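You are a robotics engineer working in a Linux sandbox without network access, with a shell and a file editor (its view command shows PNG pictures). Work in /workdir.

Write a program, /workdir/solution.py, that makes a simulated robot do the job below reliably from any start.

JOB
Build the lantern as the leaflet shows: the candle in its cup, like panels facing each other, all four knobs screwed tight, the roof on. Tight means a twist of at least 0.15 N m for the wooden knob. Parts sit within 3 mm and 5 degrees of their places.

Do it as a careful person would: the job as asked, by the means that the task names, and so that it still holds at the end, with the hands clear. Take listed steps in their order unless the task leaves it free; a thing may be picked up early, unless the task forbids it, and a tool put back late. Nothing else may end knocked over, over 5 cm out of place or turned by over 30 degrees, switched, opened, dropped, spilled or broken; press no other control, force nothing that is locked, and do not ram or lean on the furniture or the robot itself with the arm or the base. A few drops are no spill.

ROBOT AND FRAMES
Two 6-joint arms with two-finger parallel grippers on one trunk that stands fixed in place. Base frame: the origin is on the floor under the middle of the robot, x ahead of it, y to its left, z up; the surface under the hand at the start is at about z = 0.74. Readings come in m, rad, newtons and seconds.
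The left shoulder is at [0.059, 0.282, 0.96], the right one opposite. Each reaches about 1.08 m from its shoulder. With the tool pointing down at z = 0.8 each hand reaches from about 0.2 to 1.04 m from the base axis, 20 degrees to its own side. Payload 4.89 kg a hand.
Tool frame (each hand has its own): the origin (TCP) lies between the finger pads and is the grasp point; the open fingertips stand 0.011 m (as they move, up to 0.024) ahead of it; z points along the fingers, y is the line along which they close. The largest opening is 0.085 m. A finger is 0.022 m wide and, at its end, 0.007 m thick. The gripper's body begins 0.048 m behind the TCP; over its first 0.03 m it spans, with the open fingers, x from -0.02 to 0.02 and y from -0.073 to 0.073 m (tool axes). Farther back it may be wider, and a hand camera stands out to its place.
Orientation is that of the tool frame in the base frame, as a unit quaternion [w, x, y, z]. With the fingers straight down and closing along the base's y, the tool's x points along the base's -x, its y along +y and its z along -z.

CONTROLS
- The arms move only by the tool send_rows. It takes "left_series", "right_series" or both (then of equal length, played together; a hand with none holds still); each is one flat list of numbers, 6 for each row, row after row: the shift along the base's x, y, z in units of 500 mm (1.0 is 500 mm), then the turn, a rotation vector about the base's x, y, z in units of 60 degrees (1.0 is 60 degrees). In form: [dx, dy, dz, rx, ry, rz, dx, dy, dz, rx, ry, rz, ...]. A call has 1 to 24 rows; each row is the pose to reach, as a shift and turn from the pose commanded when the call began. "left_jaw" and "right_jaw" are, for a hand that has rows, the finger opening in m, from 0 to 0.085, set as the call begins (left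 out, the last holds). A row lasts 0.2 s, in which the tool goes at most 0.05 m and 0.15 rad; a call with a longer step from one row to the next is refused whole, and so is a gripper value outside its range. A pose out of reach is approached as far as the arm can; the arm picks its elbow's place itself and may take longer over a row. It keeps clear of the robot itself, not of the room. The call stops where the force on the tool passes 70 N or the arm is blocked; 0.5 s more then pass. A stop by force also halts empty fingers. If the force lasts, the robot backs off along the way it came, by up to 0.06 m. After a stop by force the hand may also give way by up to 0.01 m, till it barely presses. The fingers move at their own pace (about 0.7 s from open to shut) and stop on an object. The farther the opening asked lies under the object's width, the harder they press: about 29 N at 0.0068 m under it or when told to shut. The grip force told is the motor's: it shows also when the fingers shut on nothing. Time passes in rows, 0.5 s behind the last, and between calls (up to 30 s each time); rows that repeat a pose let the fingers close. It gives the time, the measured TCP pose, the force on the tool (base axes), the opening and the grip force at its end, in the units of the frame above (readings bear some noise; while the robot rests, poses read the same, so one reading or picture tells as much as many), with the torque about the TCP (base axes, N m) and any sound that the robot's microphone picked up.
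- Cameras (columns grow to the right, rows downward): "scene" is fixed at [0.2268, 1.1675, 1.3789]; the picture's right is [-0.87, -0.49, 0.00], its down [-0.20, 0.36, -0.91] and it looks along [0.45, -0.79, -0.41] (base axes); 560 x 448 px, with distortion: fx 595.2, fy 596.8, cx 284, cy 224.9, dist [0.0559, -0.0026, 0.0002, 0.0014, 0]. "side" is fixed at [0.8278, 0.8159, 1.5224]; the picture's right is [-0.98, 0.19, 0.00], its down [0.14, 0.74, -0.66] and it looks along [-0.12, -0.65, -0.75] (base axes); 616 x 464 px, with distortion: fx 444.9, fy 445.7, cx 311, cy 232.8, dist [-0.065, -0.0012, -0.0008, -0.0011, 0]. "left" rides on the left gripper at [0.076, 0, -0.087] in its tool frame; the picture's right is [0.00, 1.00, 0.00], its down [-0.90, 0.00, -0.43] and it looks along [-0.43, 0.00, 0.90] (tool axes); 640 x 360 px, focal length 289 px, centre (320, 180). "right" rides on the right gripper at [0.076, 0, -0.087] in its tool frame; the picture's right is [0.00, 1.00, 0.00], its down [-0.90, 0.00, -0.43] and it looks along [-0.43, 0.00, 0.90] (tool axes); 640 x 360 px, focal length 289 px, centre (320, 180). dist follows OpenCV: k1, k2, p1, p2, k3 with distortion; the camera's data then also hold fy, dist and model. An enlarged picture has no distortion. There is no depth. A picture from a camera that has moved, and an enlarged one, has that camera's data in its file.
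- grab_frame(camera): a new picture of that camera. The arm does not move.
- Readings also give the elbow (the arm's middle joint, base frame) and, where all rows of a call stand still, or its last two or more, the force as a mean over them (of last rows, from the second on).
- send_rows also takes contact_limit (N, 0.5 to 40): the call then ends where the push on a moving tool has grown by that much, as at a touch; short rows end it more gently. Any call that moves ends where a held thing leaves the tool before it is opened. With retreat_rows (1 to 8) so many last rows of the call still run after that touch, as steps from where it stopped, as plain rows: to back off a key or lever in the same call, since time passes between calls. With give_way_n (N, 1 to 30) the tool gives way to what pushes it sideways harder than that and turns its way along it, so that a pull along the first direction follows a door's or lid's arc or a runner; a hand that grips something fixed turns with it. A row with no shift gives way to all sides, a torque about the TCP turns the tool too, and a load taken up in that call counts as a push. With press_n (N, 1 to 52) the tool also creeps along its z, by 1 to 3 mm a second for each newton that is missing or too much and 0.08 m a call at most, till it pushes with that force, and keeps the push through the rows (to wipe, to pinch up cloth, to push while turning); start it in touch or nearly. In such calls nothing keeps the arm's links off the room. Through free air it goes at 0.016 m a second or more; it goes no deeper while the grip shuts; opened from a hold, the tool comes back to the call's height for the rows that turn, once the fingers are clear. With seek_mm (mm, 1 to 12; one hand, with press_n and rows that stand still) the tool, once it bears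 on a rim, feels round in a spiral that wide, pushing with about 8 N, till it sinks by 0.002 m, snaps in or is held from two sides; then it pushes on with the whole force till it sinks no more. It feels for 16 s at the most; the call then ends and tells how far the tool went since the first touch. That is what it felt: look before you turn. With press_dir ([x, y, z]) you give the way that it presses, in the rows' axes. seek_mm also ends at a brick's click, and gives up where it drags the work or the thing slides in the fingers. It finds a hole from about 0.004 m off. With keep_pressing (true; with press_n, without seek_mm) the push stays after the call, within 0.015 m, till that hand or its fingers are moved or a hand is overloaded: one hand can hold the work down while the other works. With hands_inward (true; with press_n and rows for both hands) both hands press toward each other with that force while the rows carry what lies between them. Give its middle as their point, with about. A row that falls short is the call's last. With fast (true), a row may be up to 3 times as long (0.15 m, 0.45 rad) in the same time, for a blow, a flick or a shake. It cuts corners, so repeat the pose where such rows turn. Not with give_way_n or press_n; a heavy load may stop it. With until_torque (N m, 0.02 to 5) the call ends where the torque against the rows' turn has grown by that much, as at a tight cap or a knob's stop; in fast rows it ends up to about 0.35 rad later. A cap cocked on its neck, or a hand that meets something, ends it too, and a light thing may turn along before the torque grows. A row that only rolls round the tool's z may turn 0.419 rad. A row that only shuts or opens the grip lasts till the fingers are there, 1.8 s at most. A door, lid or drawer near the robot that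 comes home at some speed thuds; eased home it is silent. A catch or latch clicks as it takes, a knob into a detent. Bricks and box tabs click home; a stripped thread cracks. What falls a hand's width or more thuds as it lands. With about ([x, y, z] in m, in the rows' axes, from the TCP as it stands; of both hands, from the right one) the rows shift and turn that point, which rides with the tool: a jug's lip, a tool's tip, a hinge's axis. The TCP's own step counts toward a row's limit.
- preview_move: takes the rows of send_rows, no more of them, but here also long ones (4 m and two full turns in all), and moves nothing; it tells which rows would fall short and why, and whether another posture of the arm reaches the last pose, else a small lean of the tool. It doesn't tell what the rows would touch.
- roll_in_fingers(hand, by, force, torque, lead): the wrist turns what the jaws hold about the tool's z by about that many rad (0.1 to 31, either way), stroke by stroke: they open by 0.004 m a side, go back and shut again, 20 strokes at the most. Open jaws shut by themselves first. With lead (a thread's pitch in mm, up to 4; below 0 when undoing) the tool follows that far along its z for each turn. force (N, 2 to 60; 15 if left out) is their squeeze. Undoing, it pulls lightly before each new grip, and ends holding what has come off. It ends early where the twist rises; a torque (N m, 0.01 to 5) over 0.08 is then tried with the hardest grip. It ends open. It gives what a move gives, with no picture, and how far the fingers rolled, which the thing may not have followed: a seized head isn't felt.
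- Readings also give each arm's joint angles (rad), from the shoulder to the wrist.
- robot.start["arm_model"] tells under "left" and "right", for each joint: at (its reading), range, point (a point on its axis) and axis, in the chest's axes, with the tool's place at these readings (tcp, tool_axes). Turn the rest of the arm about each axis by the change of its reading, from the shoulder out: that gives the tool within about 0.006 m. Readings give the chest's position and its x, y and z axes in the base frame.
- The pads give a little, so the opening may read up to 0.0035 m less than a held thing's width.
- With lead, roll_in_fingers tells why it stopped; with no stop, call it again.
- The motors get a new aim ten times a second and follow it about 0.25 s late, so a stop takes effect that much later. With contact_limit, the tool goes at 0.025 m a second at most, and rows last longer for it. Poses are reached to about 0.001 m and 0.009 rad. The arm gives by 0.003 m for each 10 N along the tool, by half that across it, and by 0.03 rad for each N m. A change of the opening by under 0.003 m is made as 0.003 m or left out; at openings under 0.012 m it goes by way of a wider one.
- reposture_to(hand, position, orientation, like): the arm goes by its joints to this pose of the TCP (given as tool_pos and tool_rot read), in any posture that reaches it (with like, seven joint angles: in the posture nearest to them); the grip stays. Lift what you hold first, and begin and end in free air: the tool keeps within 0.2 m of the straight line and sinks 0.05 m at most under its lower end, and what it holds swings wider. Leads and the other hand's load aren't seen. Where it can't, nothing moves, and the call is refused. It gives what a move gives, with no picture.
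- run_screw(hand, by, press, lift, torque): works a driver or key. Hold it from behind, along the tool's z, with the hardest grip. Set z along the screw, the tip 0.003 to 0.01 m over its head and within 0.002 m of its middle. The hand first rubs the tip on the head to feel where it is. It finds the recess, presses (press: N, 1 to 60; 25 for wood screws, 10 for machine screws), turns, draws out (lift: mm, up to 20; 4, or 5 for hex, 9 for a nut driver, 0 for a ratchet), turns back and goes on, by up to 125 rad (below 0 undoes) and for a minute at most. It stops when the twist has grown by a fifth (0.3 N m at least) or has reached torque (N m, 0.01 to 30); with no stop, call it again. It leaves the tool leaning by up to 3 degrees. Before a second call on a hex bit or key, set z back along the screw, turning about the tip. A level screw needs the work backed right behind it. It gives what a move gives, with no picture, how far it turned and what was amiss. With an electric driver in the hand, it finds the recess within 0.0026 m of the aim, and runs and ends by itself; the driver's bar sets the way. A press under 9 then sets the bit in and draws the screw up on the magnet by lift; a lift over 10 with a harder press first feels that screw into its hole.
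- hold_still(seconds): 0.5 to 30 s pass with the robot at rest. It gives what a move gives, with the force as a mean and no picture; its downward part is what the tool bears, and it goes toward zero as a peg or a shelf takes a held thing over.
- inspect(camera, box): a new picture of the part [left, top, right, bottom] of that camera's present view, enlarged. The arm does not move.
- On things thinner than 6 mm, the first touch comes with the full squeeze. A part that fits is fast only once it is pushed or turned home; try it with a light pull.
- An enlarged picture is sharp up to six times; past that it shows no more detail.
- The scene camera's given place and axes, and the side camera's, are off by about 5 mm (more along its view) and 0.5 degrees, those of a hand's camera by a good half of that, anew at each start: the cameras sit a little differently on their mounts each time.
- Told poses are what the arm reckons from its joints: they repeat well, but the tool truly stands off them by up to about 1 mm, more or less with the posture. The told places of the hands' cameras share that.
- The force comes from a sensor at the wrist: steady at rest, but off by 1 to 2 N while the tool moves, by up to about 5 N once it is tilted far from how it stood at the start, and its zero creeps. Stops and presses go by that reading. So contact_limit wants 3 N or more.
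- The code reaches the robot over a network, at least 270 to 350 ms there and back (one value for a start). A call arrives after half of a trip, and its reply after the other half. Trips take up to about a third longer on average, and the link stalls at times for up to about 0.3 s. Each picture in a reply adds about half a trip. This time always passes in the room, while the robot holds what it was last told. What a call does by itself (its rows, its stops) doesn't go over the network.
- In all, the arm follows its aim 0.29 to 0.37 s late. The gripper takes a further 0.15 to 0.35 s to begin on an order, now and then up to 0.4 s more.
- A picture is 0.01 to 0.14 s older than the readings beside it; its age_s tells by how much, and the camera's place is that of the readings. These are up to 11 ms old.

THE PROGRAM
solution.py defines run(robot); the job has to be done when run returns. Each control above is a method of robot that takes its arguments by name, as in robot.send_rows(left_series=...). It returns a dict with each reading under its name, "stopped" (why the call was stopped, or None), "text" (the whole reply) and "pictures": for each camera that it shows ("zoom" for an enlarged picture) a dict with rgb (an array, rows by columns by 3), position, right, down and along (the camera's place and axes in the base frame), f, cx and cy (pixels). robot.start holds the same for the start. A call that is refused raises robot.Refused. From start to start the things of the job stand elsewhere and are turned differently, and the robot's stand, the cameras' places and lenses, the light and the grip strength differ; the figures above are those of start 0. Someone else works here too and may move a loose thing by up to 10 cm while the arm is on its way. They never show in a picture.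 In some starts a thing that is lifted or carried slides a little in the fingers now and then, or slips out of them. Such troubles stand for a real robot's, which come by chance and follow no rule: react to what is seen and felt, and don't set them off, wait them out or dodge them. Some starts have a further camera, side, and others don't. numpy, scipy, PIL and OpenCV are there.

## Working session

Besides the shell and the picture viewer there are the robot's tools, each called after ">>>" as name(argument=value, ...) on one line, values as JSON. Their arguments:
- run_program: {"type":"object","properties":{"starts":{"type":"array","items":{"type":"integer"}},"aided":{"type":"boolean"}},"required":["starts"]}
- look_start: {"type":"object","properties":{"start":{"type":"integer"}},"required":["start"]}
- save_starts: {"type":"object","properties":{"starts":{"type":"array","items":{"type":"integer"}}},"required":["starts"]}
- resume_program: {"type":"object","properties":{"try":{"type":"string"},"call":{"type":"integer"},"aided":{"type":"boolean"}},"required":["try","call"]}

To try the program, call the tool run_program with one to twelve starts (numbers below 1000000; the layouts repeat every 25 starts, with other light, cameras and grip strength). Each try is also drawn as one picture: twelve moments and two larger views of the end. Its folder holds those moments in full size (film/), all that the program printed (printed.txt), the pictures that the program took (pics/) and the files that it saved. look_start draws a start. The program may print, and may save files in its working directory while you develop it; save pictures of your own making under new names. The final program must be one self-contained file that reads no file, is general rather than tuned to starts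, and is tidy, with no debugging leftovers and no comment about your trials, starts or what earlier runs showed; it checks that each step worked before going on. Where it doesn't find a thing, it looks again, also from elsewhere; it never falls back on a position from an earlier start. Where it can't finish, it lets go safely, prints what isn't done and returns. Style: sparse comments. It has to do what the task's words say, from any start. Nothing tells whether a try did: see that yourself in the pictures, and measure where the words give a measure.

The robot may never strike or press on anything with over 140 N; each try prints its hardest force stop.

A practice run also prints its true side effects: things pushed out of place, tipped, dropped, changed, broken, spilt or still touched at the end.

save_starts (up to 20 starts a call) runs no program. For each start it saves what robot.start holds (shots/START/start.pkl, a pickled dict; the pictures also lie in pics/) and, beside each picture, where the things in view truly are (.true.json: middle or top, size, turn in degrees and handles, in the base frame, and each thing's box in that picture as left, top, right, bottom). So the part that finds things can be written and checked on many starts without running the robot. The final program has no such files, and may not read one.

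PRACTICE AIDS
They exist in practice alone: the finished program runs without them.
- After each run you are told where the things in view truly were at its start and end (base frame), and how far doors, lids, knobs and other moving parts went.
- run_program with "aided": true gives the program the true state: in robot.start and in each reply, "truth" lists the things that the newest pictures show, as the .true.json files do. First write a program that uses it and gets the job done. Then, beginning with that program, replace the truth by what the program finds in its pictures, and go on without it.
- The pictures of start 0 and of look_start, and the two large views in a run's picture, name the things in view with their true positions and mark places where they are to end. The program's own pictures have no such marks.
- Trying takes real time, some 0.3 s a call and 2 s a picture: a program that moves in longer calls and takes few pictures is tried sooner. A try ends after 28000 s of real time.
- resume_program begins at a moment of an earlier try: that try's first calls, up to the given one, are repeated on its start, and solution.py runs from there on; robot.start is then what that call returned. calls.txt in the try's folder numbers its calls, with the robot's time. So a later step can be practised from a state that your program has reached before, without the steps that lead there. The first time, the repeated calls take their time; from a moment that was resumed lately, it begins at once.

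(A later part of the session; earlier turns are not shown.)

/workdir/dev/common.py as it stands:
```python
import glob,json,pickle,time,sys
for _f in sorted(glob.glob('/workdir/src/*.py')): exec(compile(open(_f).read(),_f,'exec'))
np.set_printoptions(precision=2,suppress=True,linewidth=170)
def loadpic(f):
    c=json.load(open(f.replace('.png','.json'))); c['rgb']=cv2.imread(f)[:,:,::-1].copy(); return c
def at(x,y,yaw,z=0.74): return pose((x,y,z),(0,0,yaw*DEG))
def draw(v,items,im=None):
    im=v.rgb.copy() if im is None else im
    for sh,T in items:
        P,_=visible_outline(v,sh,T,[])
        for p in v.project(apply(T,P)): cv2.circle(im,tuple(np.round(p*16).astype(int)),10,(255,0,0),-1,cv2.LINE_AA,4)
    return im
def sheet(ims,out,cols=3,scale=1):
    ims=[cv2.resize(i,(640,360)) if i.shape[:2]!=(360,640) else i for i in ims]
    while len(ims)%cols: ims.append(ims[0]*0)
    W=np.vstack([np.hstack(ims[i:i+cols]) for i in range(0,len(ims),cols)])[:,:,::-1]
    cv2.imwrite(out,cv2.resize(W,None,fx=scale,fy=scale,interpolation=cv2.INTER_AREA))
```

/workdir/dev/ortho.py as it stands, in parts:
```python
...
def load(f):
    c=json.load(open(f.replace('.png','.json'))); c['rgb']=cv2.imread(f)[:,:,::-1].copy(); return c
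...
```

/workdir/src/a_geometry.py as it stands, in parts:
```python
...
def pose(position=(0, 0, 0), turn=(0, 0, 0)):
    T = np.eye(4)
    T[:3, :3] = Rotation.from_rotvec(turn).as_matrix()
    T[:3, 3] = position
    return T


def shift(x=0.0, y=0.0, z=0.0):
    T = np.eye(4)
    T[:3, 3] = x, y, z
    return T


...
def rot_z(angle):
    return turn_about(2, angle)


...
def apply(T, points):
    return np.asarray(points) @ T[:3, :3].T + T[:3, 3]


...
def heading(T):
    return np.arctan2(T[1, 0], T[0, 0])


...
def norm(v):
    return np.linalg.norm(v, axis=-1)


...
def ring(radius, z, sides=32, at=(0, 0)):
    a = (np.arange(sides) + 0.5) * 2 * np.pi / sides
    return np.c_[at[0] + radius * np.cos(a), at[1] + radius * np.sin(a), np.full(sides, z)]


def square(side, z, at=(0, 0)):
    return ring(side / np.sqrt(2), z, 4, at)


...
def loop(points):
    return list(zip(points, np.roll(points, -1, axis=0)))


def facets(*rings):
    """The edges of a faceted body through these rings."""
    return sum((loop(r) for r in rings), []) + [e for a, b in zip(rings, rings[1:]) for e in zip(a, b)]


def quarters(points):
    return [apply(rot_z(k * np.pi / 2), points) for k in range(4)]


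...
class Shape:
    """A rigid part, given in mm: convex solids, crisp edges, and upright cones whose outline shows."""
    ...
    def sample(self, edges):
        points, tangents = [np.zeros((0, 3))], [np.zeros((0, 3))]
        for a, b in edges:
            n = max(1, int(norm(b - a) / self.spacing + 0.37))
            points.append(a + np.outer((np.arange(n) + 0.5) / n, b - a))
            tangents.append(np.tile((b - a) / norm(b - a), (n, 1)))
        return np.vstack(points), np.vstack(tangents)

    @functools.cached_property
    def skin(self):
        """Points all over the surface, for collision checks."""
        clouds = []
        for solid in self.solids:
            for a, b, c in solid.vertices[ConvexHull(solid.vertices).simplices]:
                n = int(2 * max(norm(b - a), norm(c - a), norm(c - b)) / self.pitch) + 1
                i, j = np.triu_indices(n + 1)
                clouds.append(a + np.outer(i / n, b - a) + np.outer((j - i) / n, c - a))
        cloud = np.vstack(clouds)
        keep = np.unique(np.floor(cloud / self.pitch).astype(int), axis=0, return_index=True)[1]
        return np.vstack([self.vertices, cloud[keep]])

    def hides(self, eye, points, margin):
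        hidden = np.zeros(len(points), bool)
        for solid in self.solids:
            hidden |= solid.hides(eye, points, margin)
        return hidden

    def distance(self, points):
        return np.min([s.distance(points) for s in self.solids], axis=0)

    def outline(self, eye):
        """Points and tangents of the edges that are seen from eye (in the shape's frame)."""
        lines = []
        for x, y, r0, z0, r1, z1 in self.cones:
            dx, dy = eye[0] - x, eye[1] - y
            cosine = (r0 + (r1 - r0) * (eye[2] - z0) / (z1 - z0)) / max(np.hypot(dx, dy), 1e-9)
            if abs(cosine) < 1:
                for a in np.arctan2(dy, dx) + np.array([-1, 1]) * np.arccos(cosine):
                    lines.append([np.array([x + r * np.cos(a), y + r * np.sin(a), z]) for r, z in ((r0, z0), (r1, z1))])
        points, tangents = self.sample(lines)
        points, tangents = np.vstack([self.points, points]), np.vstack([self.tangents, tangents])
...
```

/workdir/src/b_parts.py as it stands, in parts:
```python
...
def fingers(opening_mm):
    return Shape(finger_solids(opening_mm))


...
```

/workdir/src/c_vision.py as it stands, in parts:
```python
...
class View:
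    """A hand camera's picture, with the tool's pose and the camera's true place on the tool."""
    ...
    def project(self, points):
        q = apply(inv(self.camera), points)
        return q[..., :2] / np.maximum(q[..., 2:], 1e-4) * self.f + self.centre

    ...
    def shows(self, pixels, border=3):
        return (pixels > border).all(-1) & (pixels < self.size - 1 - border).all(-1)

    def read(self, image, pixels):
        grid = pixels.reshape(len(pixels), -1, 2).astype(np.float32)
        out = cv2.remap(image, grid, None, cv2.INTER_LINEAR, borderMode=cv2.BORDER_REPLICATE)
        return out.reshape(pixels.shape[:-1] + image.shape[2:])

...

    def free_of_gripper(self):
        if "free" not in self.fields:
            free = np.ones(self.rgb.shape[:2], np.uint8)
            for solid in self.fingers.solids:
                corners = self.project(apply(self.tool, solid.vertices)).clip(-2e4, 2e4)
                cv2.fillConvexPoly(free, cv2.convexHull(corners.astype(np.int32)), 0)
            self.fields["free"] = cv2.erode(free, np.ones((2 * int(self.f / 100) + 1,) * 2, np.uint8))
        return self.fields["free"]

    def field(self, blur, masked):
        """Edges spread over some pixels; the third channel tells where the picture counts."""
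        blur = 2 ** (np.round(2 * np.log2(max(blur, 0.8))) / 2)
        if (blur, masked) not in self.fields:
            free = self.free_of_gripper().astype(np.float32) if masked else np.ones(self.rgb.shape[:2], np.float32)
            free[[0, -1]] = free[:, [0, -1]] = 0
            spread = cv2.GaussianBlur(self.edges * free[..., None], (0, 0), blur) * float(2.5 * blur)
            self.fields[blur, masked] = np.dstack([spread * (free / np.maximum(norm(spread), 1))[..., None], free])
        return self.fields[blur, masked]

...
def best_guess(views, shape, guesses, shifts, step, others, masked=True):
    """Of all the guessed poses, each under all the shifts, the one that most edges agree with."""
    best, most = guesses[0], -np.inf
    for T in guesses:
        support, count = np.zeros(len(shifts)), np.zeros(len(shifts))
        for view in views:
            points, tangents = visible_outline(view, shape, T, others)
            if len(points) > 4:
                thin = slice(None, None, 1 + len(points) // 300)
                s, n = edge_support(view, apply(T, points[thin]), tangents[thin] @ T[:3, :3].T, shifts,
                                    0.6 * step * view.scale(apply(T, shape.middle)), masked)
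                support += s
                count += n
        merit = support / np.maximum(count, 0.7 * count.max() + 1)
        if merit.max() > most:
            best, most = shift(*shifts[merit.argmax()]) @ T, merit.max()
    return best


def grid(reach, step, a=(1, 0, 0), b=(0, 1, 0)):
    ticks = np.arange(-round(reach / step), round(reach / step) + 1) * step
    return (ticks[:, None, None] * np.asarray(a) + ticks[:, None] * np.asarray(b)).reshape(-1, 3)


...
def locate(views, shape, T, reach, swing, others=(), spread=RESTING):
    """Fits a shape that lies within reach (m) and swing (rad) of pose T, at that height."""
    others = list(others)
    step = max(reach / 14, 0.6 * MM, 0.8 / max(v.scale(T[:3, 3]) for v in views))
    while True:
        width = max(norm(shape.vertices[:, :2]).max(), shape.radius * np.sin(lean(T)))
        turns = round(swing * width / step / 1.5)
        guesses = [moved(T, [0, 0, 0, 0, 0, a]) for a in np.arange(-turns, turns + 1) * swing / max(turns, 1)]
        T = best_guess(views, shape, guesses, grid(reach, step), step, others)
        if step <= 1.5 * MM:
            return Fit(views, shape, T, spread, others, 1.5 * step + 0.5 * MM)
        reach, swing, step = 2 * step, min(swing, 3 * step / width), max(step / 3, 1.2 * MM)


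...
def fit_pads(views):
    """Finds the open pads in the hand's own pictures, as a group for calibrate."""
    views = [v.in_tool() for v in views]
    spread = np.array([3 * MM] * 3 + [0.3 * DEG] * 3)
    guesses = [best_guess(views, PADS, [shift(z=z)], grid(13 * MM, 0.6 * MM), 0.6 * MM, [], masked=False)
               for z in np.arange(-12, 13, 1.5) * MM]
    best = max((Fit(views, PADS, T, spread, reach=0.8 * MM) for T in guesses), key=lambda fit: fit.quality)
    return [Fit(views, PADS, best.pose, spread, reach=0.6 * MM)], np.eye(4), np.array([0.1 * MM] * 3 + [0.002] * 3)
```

View /workdir/m1.png

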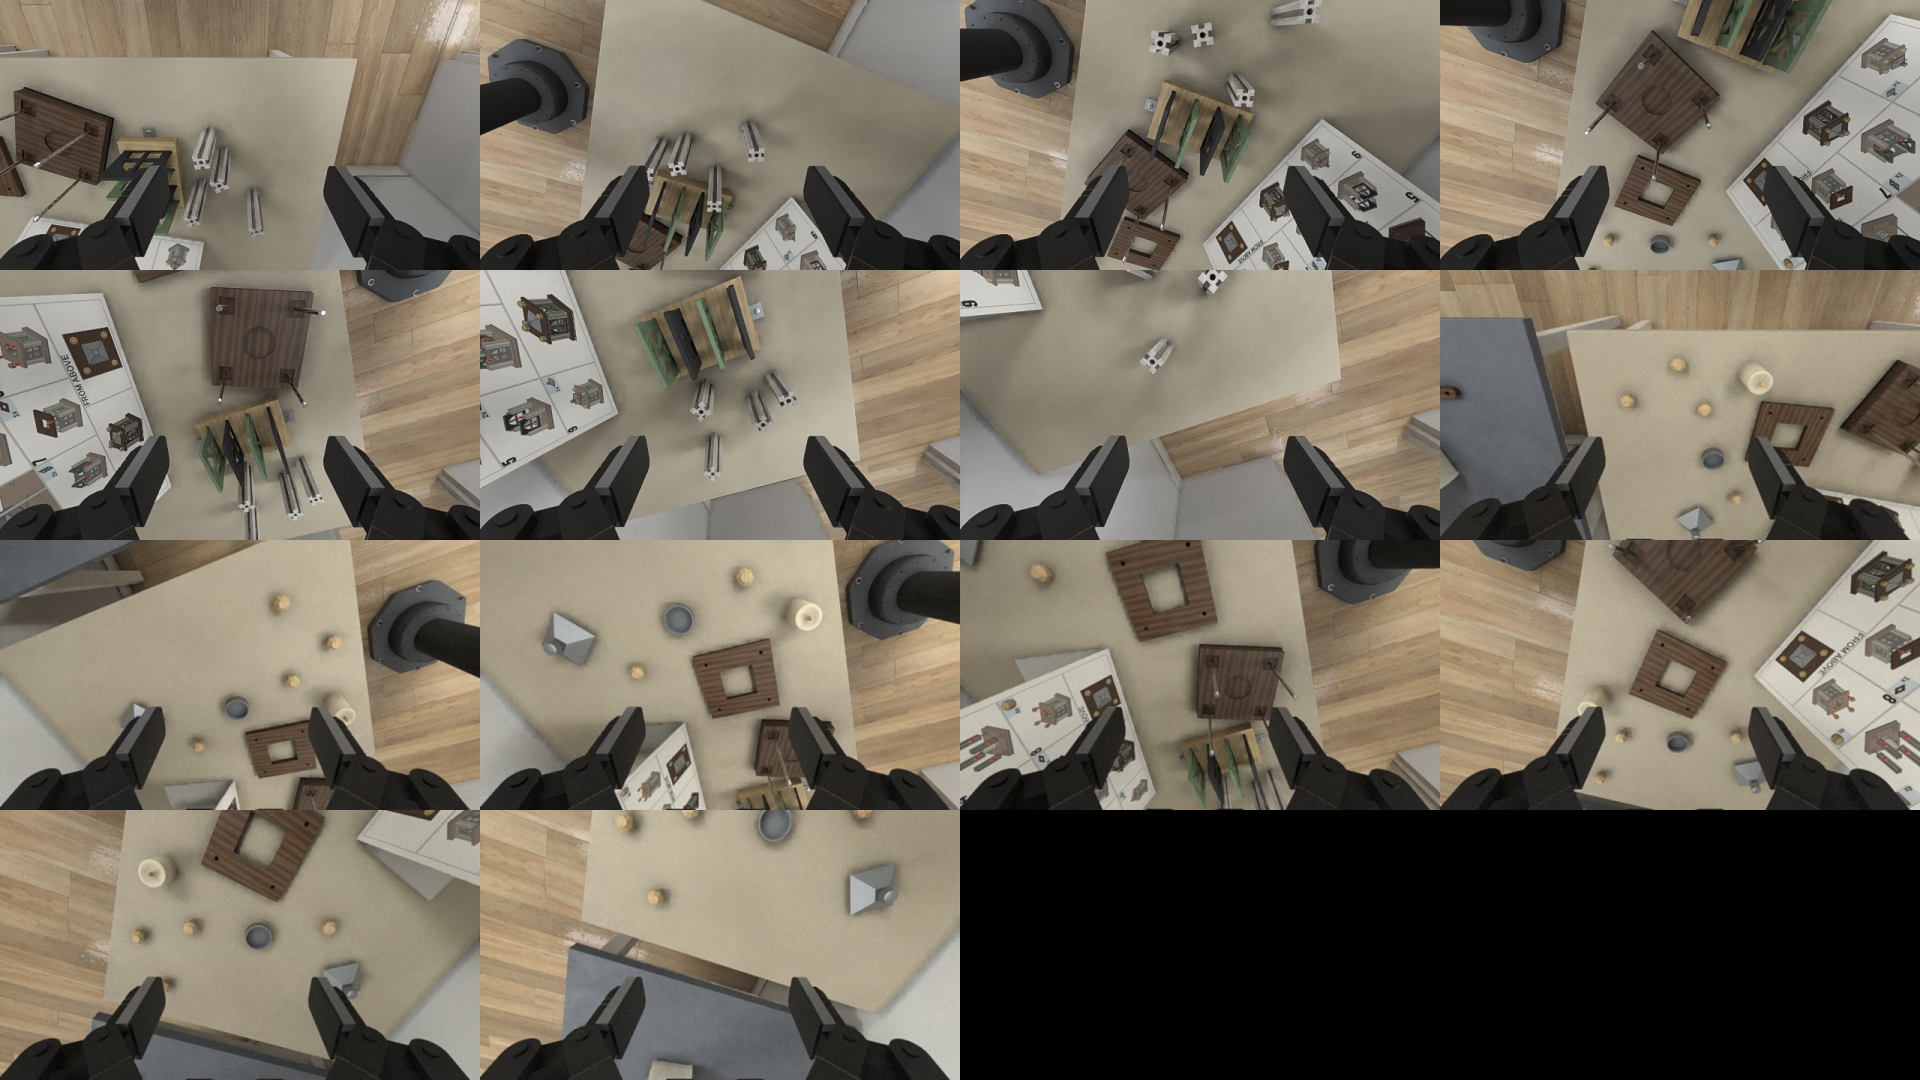

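View /workdir/m2.png

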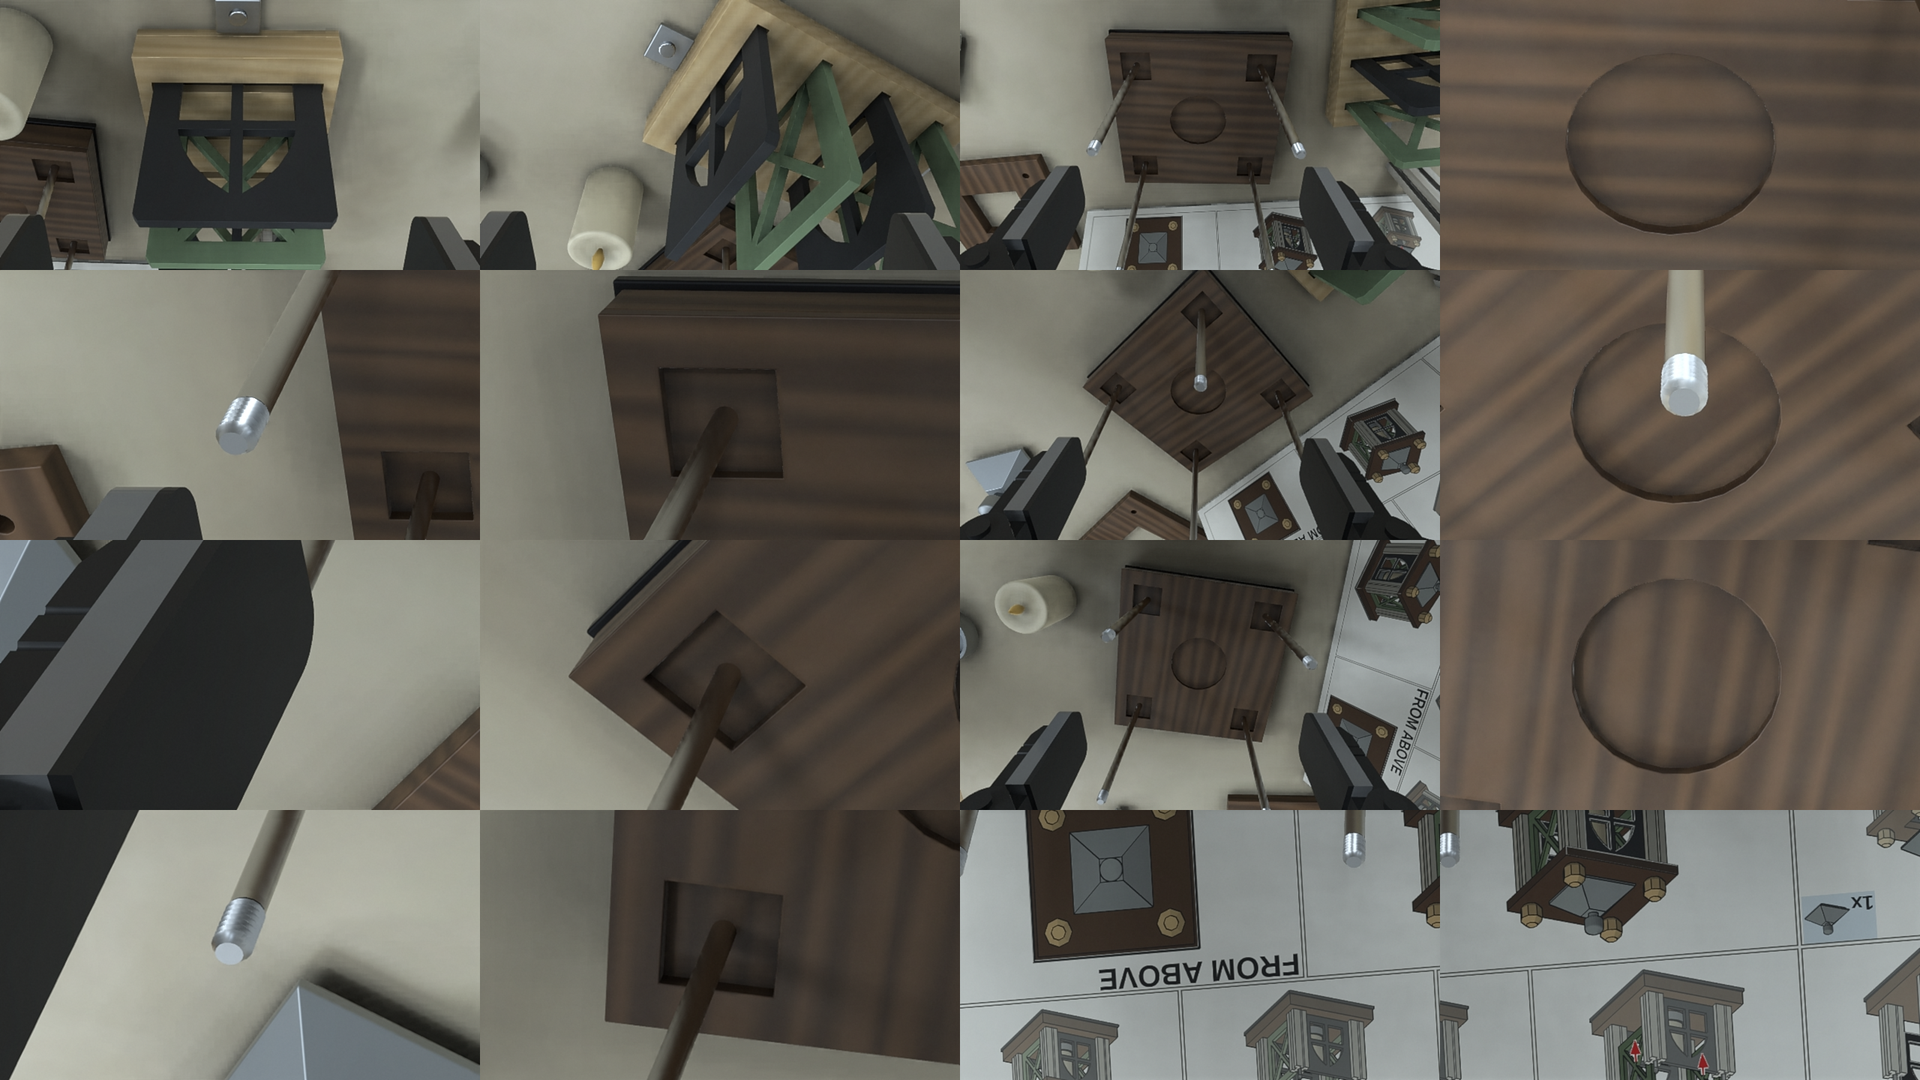

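```bash
cd /workdir && cat dev/dims2.py dev/cal2.py | head -80; cat > /tmp/t.py <<'E'
exec(open('/workdir/dev/common.py').read()); exec(open('/workdir/dev/shapes0.py').read())
def ortho(v,T,xs,ys,k=4):
    X,Y=np.meshgrid(np.arange(xs[0],xs[1],1/k),np.arange(ys[1],ys[0],-1/k))
    P=apply(T,np.dstack([X,Y,0*X]).reshape(-1,3)*MM)
    px=v.project(P).reshape(X.shape+(2,)).astype(np.float32)
    im=cv2.remap(v.rgb,px,None,cv2.INTER_CUBIC)
    st=10 if k>=3 else 50
    for x in range(int(np.ceil(xs[0]/st))*st,xs[1],st):
        for y in range(int(np.ceil(ys[0]/st))*st,ys[1],st):
            cv2.circle(im,(int((x-xs[0])*k),int((ys[1]-y)*k)),2 if x==0 or y==0 else 1,(255,0,0),-1)
    return im
M=pickle.load(open('dev/mounts.pkl','rb')); print(M.keys())
ims=[]
for s in (19,4,6,16):
    d,tr=pickle.load(open(f'runs/006_start{s}/data.pkl','rb'))
    print(s,[(t['name'],t['centre']) for t in tr if 'panel' in t['name']], set(t['name'] for t in tr))
    vs=[View(p,M[s,h],w) for t,h,p,w in d if t=='survey']
    if s==19:
        for k in (0,2,4,5): ims.append(ortho(vs[k],shift(0.762,[t for t in tr if 'panel' in t['name']][0]['centre'][1],0.764),(-60,180),(-75,75),3))
W=np.vstack([np.hstack(ims[:2]),np.hstack(ims[2:])]); cv2.imwrite('m1.png',W[:,:,::-1])
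E
python3 /tmp/t.py
```

```text
exec(open('dev/common.py').read()); exec(open('dev/shapes0.py').read())
import inspect
from scipy.spatial import cKDTree
def fitdims(b,dims,sets,spread,reach=(1.5,1,1,.7,.5,.4,.3,.3),pads=False):
    global PADS
    d={k:inspect.signature(b).parameters[k].default for k in dims}; d0=dict(d); poses=[T for v,T in sets]
    for R in reach:
        sh=b(**d); alts=[b(**{**d,k:d[k]+0.02}) for k in dims]; n=len(dims)
        if pads: PADS=sh
        N=n+6*len(sets); A=np.zeros((N,N)); g=np.zeros(N); A[range(n),range(n)]=1/4; g[:n]=[(d0[k]-d[k])/4 for k in dims]; q=[]
        for i,(views,T0) in enumerate(sets):
            own=np.arange(n+6*i,n+6*i+6); A[own,own]=spread**-2.; g[own]=spread**-2.*offset(poses[i],T0); idx=np.r_[0:n,own]
            for v in views:
                m=Matches(v,sh,poses[i],[],R*MM)
                if not len(m.points): continue
                r,w,s,W=m.equations(poses[i]); eye=apply(inv(poses[i]),v.camera[:3,3]); J=[]
                for a in alts:
                    Q=a.outline(eye)[0]; dd,ii=cKDTree(Q).query(m.points); J.append((((Q[ii]-m.points)*(dd<6e-5)[:,None]@poses[i][:3,:3].T)*s).sum(1)/0.02)
                J=np.c_[np.array(J).T,s,np.cross(W-poses[i][:3,3],s)]; A[np.ix_(idx,idx)]+=J.T@(J*w[:,None]); g[idx]+=J.T@(w*r); q.append(w.mean())
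        x=np.linalg.solve(A,g)
        for k,e in zip(dims,x): d[k]+=e
        poses=[moved(T,x[n+6*i:n+6*i+6]) for i,T in enumerate(poses)]
    sd=np.sqrt(np.diag(np.linalg.inv(A)))
    print(b.__name__,' '.join(f'{k}={d[k]:.2f}±{e:.2f}' for k,e in zip(dims,sd)),'q',np.round(np.mean(q),2))
    return b(**d),poses
if __name__=='__main__':
    M=pickle.load(open('dev/mounts.pkl','rb')); sets=[]; ps=[]
    for st in (4,6,16,19):
        data,truth=pickle.load(open(f'runs/006_start{st}/data.pkl','rb'))
        vs=[View(d[2],M[st,'left'],d[3]) for d in data if d[1]=='left' and d[0]=='finger']
        for v in vs: v.tool=np.eye(4)
        sets.append((vs,np.eye(4)))
        items=[d for d in data if d[1]=='left' and d[0].startswith('cal')]
        ps.append(([View(d[2],M[st,'left'],d[3]) for d in items],at(*map(float,items[0][0].split()[3:]))))
    sh,poses=fitdims(pads_shape,['y','y1','y2','tip','back','w','r'],sets,np.array([.0001]*3+[.0005]*3),pads=True)
    for T in poses: print(offset(np.eye(4),T)*1000)
    sheet([draw(v,[(sh,T)]) for (vs,_),T in zip(sets,poses) for v in vs][:4],'m1.png',2,0.75)
    ps=[(vs,locate(vs,post_shape(),T,0.003,2*DEG).pose) for vs,T in ps]
    fitdims(post_shape,['side','groove','depth','bore','h'],ps,RESTING)
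exec(open('dev/dims2.py').read().split("if __name__")[0])
M=pickle.load(open('dev/mounts.pkl','rb')); fr=[]
SH={'corner post':post_shape(groove=7.2,bore=3.65),'top frame':frame_shape(win=60,pitch=54,hole=3.8)}
def pm(m): 
    return (np.r_[(m@inv(MOUNT))[:3,3],offset(MOUNT,m)[3:]]*1000)
for st in (4,6,16,19):
    data,truth=pickle.load(open(f'runs/006_start{st}/data.pkl','rb'))
    for h in HANDS:
        mount=MOUNT.copy(); t0=time.time()
        g=fit_pads([View(d[2],mount,d[3]) for d in data if d[1]==h and d[0]=='finger']); calibrate(mount,[g])
        print(st,h,'q',round(g[0][0].quality,2),'pads',pm(mount),round(time.time()-t0,1))
        items=[d for d in data if d[1]==h and d[0].startswith('cal')]
        w=items[0][0].split(); sh=SH[' '.join(w[1:3])]; T=at(*map(float,w[3:]))
        views=[View(d[2],mount,d[3]) for d in items]
        fits=[locate([v],sh,T,0.005,2*DEG) for v in views]
        for sel in ([1,3,6],range(len(fits))):
            calibrate(mount,[g,([fits[i] for i in sel],T,RESTING)]); print('        +views',len(sel),pm(mount),np.round([f.quality for f in fits],2))
        if h=='left': print('        only views',pm(M[st,h]))
        else: fr.append((views,fits[0].pose))
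frame_shape.__defaults__=(150,60,12,54,3.8); fitdims(frame_shape,['side','win','pitch','hole','h'],fr,RESTING)
dict_keys([(4, 'left'), (4, 'right'), (6, 'left'), (6, 'right'), (16, 'left'), (16, 'right'), (19, 'left'), (19, 'right')])
19 [('arched panel', [0.762, 0.215, 0.799]), ('crossed panel', [0.804, 0.215, 0.799]), ('arched panel', [0.846, 0.215, 0.799]), ('crossed panel', [0.888, 0.215, 0.799])] {'top frame', 'lantern base', 'corner post', 'wooden knob', 'flameless candle', 'candle cup', 'crossed panel', 'lantern roof', 'arched panel'}
4 [('arched panel', [0.762, 0.315, 0.799]), ('crossed panel', [0.804, 0.315, 0.799]), ('arched panel', [0.846, 0.315, 0.799]), ('crossed panel', [0.888, 0.315, 0.799])] {'top frame', 'lantern base', 'corner post', 'wooden knob', 'flameless candle', 'candle cup', 'crossed panel', 'lantern roof', 'arched panel'}
6 [('arched panel', [0.762, 0.115, 0.799]), ('crossed panel', [0.804, 0.115, 0.799]), ('arched panel', [0.846, 0.115, 0.799]), ('crossed panel', [0.888, 0.115, 0.799])] {'top frame', 'lantern base', 'corner post', 'wooden knob', 'flameless candle', 'candle cup', 'crossed panel', 'lantern roof', 'arched panel'}
16 [('arched panel', [0.762, 0.315, 0.799]), ('crossed panel', [0.804, 0.315, 0.799]), ('arched panel', [0.846, 0.315, 0.799]), ('crossed panel', [0.888, 0.315, 0.799])] {'top frame', 'lantern base', 'corner post', 'wooden knob', 'flameless candle', 'candle cup', 'crossed panel', 'lantern roof', 'arched panel'}
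```

View /workdir/m1.png

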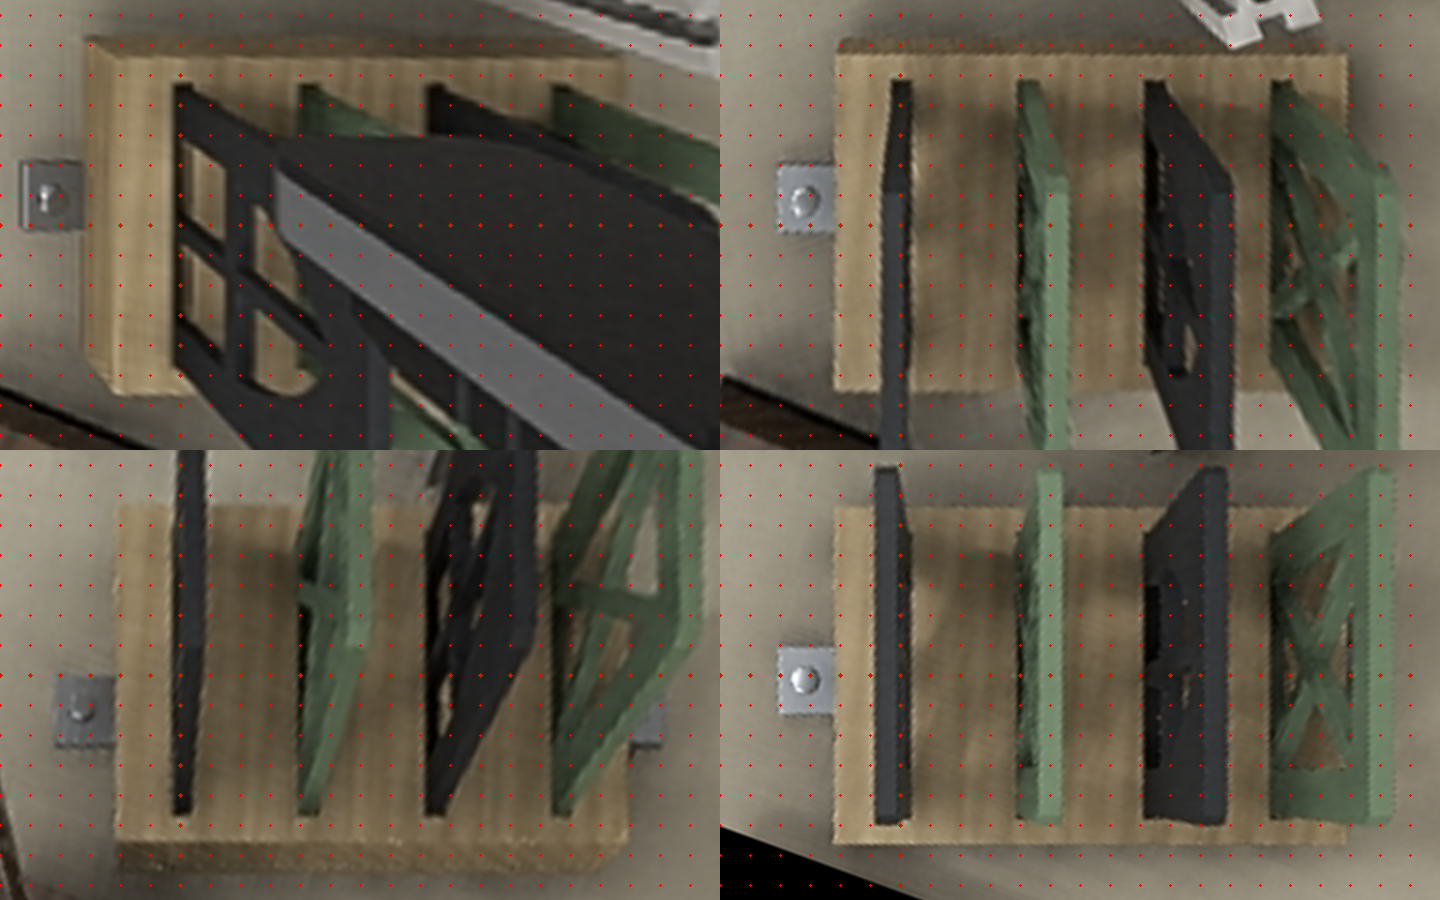

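```bash
cd /workdir && cat >> src/b_parts.py <<'E'

RODS = square(108.2, 0)[:, :2]
BOARD, ROD_TOP, POST_LENGTH, PANEL_HEIGHT, FRAME_HEIGHT = 24.0, 150.0, 110.0, 105.0, 12.0


def make_base():
    solids = [box((-80, 80), (-80, 80), (0, 5)), box((-78, 78), (-78, 78), (5, BOARD))]
    edges = facets(square(156, 5), square(156, BOARD)) + loop(square(160, 0)) + loop(ring(26.7, BOARD))
    cones = []
    for at in RODS:
        solids.append(np.vstack([ring(2.75, BOARD, 12, at), ring(2.75, ROD_TOP, 12, at)]))
        edges += loop(square(25.3, BOARD, at)) + loop(ring(2.1, ROD_TOP, 12, at)) + loop(ring(3.1, 142.5, 12, at))
        cones += [(*at, 2.75, BOARD, 2.75, 142.5), (*at, 3.1, 142.5, 3.1, 148.5)]
    return Shape(solids, edges, cones, spacing=4)


def make_cup():
    edges = loop(ring(26, 0)) + loop(ring(26, 18)) + loop(ring(23.2, 18))
    return Shape([np.vstack([ring(26, 0), ring(26, 18)])], edges, [(0, 0, 26, 0, 26, 18)], period=0)


def make_candle():
    solids = [np.vstack([ring(21, 0), ring(21, 58), ring(20, 59.2)]), np.vstack([ring(3, 59, 8), ring(1, 76, 8)])]
    return Shape(solids, loop(ring(21, 0)) + loop(ring(20, 59.2)), [(0, 0, 21, 0, 21, 58), (0, 0, 3.5, 66, 0.8, 76)],
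                 period=0)


def make_post():
    section = np.vstack(quarters([(12, -3.6, 0), (7, -3.6, 0), (7, 3.6, 0), (12, 3.6, 0), (12, 12, 0)]))
    solids = [box((-7, 7), (-7, 7), (0, POST_LENGTH))] + quarters(box((3.6, 12), (3.6, 12), (0, POST_LENGTH)))
    bores = loop(ring(3.67, 0, 16)) + loop(ring(3.67, POST_LENGTH, 16))
    return Shape(solids, facets(section, section + [0, 0, POST_LENGTH]) + bores, spacing=2.5)


def make_panel():
    half = np.array([(44.2, 0, 0), (46.5, 0, 2.3), (46.5, 0, PANEL_HEIGHT - 2.3), (44.2, 0, PANEL_HEIGHT)])
    faces = [np.vstack([half, half[::-1] * [-1, 1, 1]]) + [0, y, 0] for y in (-3, 3)]
    return Shape([np.vstack(faces)], facets(*faces), spacing=4, period=180)


def make_frame():
    edges = facets(square(150, 0), square(150, FRAME_HEIGHT)) + facets(square(60.5, 0), square(60.5, FRAME_HEIGHT))
    edges += sum((loop(ring(3.8, FRAME_HEIGHT, 12, at)) for at in RODS), [])
    return Shape(quarters(box((30.25, 75), (-75, 75), (0, FRAME_HEIGHT))), edges, spacing=4)


def make_knob():
    rings = [apply(rot_z(0), ring(r, z, 8)) for r, z in ((9.2, 0), (13.55, 4.4), (13.55, 19), (7, 26))]
    return Shape([np.vstack(rings)], facets(*rings), spacing=2, period=45)


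def make_roof():
    rings = [square(76, 5), square(76, 7), square(20, 38)]
    solids = [np.vstack(rings), np.vstack([ring(8, 38, 16), ring(8, 62, 16)]), box((-29, 29), (-29, 29), (0, 5))]
    return Shape(solids, facets(*rings) + loop(ring(8, 38, 16)), [(0, 0, 8, 38, 8, 60)])


def make_rack():
    rings = [box((-84.5,), (-56, 56), (z,)).tolist() + box((84.5,), (56, -56), (z,)).tolist() for z in (0, 24)]
    rings = np.array(rings)
    return Shape([np.vstack(rings), box((-107, 107), (-12, 12), (0, 6))], facets(*rings), spacing=4, period=180)
E
cat > /tmp/t.py <<'E'
exec(open('/workdir/dev/common.py').read())
def bare(v):
    log=np.log(cv2.GaussianBlur(v.image,(0,0),0.8)+12)
    tint=log-log.mean(2,keepdims=True)
    px=v.project(grid(0.5,0.01)*[0.4,1,1]+[0.85,0,TABLE]); px=px[v.shows(px)].astype(int); px=px[v.free_of_gripper()[px[:,1],px[:,0]]>0]
    g=np.sqrt(sum(cv2.Sobel(log,cv2.CV_32F,*d,scale=1/8)**2 for d in ((1,0),(0,1))).mean(2))
    smooth=cv2.erode(((g<0.012)*v.free_of_gripper()).astype(np.uint8),np.ones((3,3),np.uint8))
    n,lab,st,_=cv2.connectedComponentsWithStats(smooth,connectivity=4)
    votes=np.bincount(lab[px[:,1],px[:,0]],minlength=n); votes[0]=0
    big=np.flatnonzero((st[:,4]>1500))[1:]
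    im=v.rgb.copy(); ref=np.median(tint[lab==votes.argmax()],0); L=np.median(log[lab==votes.argmax()])
    for k in big:
        t=np.median(tint[lab==k],0); ok=norm(t-ref)<0.04
        im[lab==k]=im[lab==k]*0.6+np.array([0,100,0] if ok else [100,0,0])
    print(ref*100,np.exp(L),np.quantile(g,[.1,.3])*100)
    return im
M=pickle.load(open('dev/mounts.pkl','rb'))
s=int(sys.argv[1])
d,tr=pickle.load(open(f'runs/006_start{s}/data.pkl','rb'))
vs=[View(p,M[s,h],w) for t,h,p,w in d if t=='survey']
sheet([bare(v) for v in vs],'m1.png',4,0.7)
E
python3 /tmp/t.py 6
```

```text
[ 4.11  2.72 -6.82] 153.94183 [0.18 0.34]
[ 3.93  2.77 -6.77] 155.791 [0.18 0.36]
[ 4.71  2.77 -7.54] 152.50755 [0.19 0.35]
[ 4.24  2.63 -6.94] 151.15111 [0.23 0.53]
[ 4.4   2.68 -7.12] 153.11531 [0.22 0.48]
[ 4.58  2.79 -7.48] 137.64053 [0.2  0.38]
[ 4.24  2.74 -7.07] 144.89348 [0.16 0.28]
[ 7.15  2.1  -9.23] 170.29176 [0.17 0.33]
[ 7.13  2.14 -9.28] 157.69275 [0.15 0.26]
[ 7.17  2.19 -9.38] 145.71202 [0.2 0.4]
[ 7.04  2.07 -9.11] 138.60013 [0.23 0.55]
[ 6.96  2.03 -8.98] 155.2381 [0.21 0.51]
[ 7.16  2.12 -9.25] 173.83047 [0.17 0.34]
[ 7.09  2.15 -9.25] 155.12643 [0.15 0.27]
```

View /workdir/m1.png

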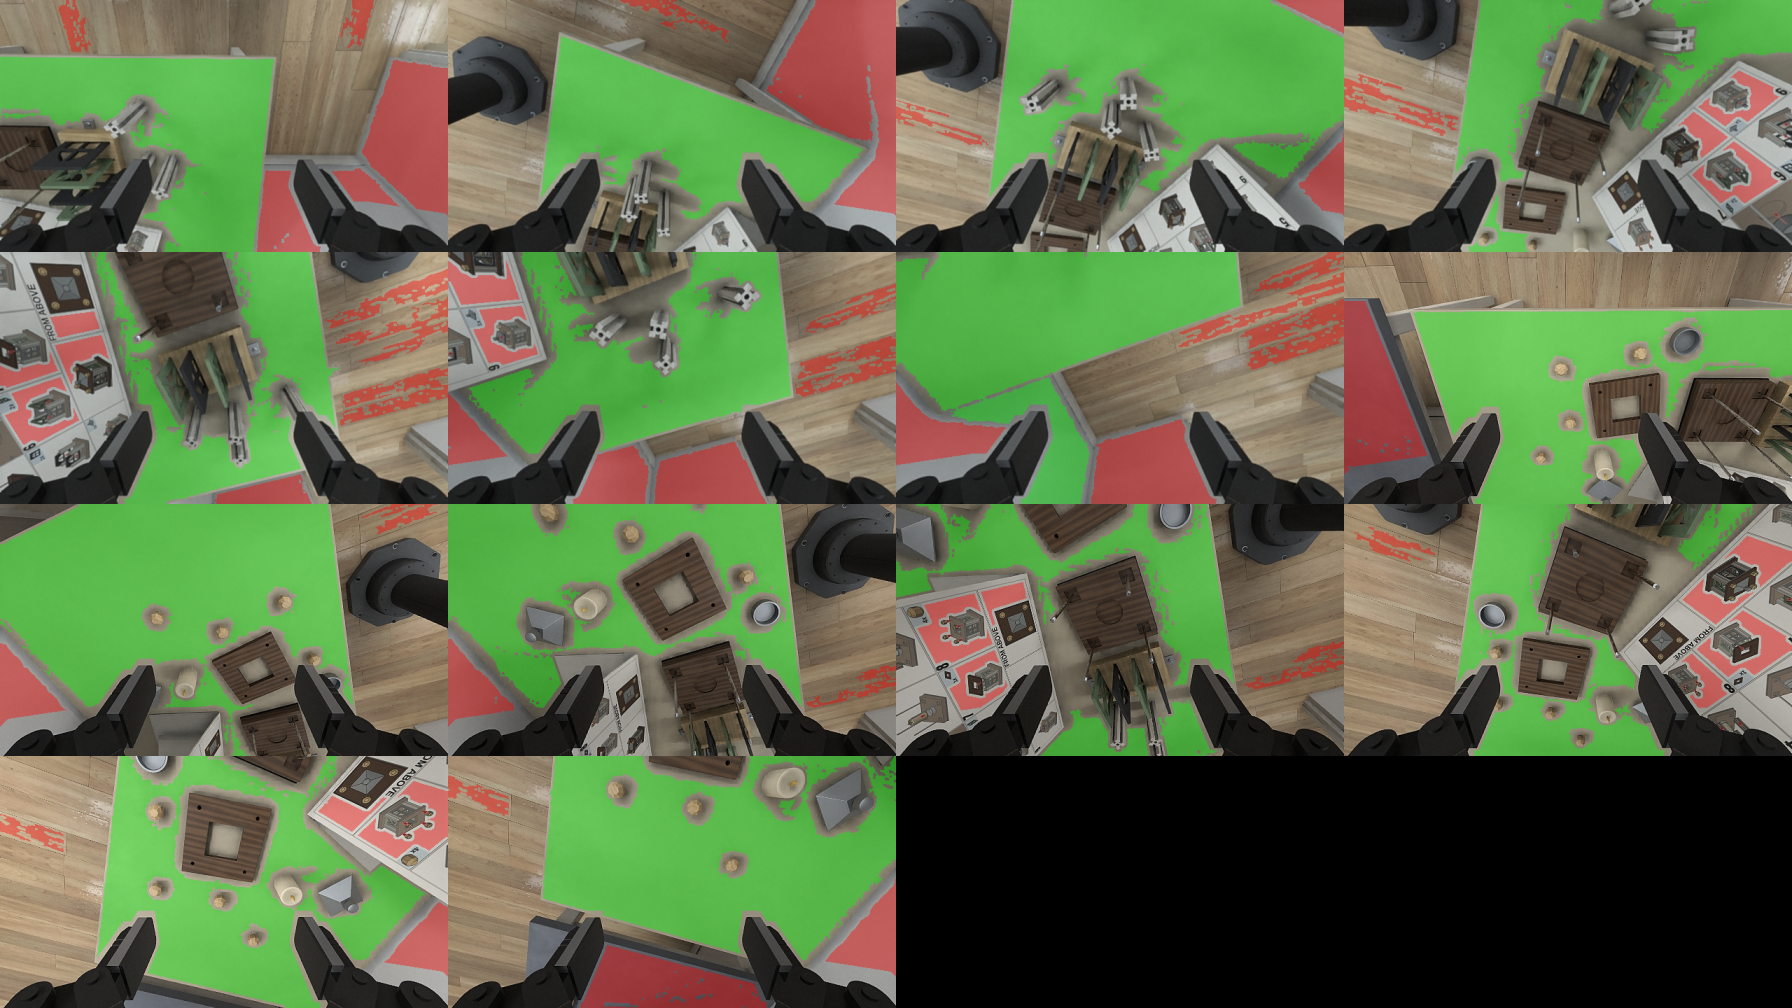

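```bash
cd /workdir && cat >> src/b_parts.py <<'E'


def make_leaflet():
    sheet = np.array([(-74, -210, 0), (-74, 210, 0), (74, 210, 257), (74, -210, 257)])
    return Shape([np.vstack([sheet, sheet[2:] * [1, 1, 0]])], loop(sheet), spacing=8, period=360, pitch=12)
E
python3 - <<'E'
import re
s=open('/workdir/src/c_vision.py').read()
s=s.replace('''    def field(self, blur, masked):''','''    @functools.cached_property
    def colours(self):
        return np.log(cv2.GaussianBlur(self.image, (0, 0), 0.8) + 12)

    @functools.cached_property
    def bare(self):
        """The pixels that show empty table top, and the table's colour."""
        slope = np.sqrt(sum(cv2.Sobel(self.colours, cv2.CV_32F, *d, scale=1 / 8) ** 2 for d in ((1, 0), (0, 1))).mean(2))
        smooth = (slope < max(0.012, 4 * np.quantile(slope[::4, ::4], 0.1))) * self.free_of_gripper
        count, labels, stats, _ = cv2.connectedComponentsWithStats(cv2.erode(smooth, np.ones((3, 3))), connectivity=4)
        pixels = self.project(grid(0.5, 0.01) * [0.4, 1, 1] + [0.85, 0, TABLE])
        x, y = pixels[self.shows(pixels)].astype(int).T
        votes = np.bincount(labels[y, x], minlength=count) * (np.arange(count) > 0)
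        table = np.median(self.colours[labels == votes.argmax()], axis=0)
        bare = np.zeros(count, np.uint8)
        for label in np.flatnonzero((stats[:, 4] > 1500) & (votes > 0)):
            bare[label] = np.std(np.median(self.colours[labels == label], axis=0) - table) < 0.02
        return bare[labels], table

    def lookup(self, mask, points):
        pixels = self.project(points)
        x, y = np.moveaxis(np.round(pixels).clip(0, self.size - 1).astype(int), -1, 0)
        return self.shows(pixels) & (mask[y, x] > 0)

    def field(self, blur, masked):''')
s=s.replace('''    def free_of_gripper(self):
        if "free" not in self.fields:
            free = np.ones(self.rgb.shape[:2], np.uint8)
            for solid in self.fingers.solids:
                corners = self.project(apply(self.tool, solid.vertices)).clip(-2e4, 2e4)
                cv2.fillConvexPoly(free, cv2.convexHull(corners.astype(np.int32)), 0)
            self.fields["free"] = cv2.erode(free, np.ones((2 * int(self.f / 100) + 1,) * 2, np.uint8))
        return self.fields["free"]
''','''    @functools.cached_property
    def free_of_gripper(self):
        free = np.ones(self.rgb.shape[:2], np.uint8)
        for solid in self.fingers.solids:
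            corners = self.project(apply(self.tool, solid.vertices)).clip(-2e4, 2e4)
            cv2.fillConvexPoly(free, cv2.convexHull(corners.astype(np.int32)), 0)
        return cv2.erode(free, np.ones((2 * int(self.f / 100) + 1,) * 2, np.uint8))
''')
s=s.replace("self.free_of_gripper().astype","self.free_of_gripper.astype")
s=s.replace('''"""Of all the guessed poses, each under all the shifts, the one that most edges agree with."""''','''"""Of all the guessed poses, each under all the shifts, the one that most edges agree with, and its merit."""''')
s=s.replace('''            best, most = shift(*shifts[merit.argmax()]) @ T, merit.max()
    return best
''','''            best, most = shift(*shifts[merit.argmax()]) @ T, merit.max()
    return best, most
''')
s=s.replace("T = best_guess(views, shape, guesses, grid(reach, step), step, others)","T = best_guess(views, shape, guesses, grid(reach, step), step, others)[0]")
s=s.replace("0.6 * MM, [], masked=False)\n","0.6 * MM, [], masked=False)[0]\n")
open('/workdir/src/c_vision.py','w').write(s)
E
cat > /tmp/t.py <<'E'
exec(open('/workdir/dev/common.py').read())
M=pickle.load(open('dev/mounts.pkl','rb')); ims=[]
L=make_leaflet()
for s in (4,6,16,19):
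    d,tr=pickle.load(open(f'runs/006_start{s}/data.pkl','rb'))
    vs=[View(p,M[s,h],w) for t,h,p,w in d if t=='survey']
    X,Y=np.meshgrid(np.arange(1.35,0.5,-0.002),np.arange(0.9,-0.9,-0.002),indexing='ij'); P=np.dstack([X,Y,0*X+TABLE])
    t0=time.time(); n=sum(v.lookup(v.bare[0],P).astype(int) for v in vs); print(time.time()-t0)
    im=np.dstack([np.clip(n*50,0,255)]*3).astype(np.uint8).copy()
    t0=time.time()
    T,m=best_guess(vs,L,[at(1.1,0.1,a) for a in range(-30,31,2)],grid(0.3,0.01)*[0.4,1,1],0.008,[])
    f=locate(vs,L,T,0.01,2*DEG); print(s,m,f.quality,f.pose[:3,3],heading(f.pose)/DEG,time.time()-t0)
    for p in apply(f.pose,L.points): cv2.circle(im,(int((0.9-p[1])/0.002),int((1.35-p[0])/0.002)),1,(255,0,0),-1)
    ims.append(im)
    if s==19: sheet([draw(v,[(L,f.pose)]) for v in vs[2:6]+vs[10:12]],'m2.png',3,0.8)
cv2.imwrite('m1.png',np.vstack([np.hstack(ims[:2]),np.hstack(ims[2:])])[:,:,::-1])
E
python3 /tmp/t.py
```

```text
0.5125758647918701
4 0.928160386004847 0.6091538972926948 [1.13 0.07 0.74] 3.024850340764281 1.2357261180877686
0.5479905605316162
6 0.9172032482705473 0.48274357019184155 [1.07 0.01 0.74] -17.036108618441446 1.1719820499420166
0.458071231842041
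16 0.845182257788995 0.7090905444359328 [1.1  0.01 0.74] 0.7742941244171981 1.1727352142333984
0.46154332160949707
19 0.9366782054804403 0.5208319116427089 [1.07 0.08 0.74] -12.718372689478315 1.279139518737793
```

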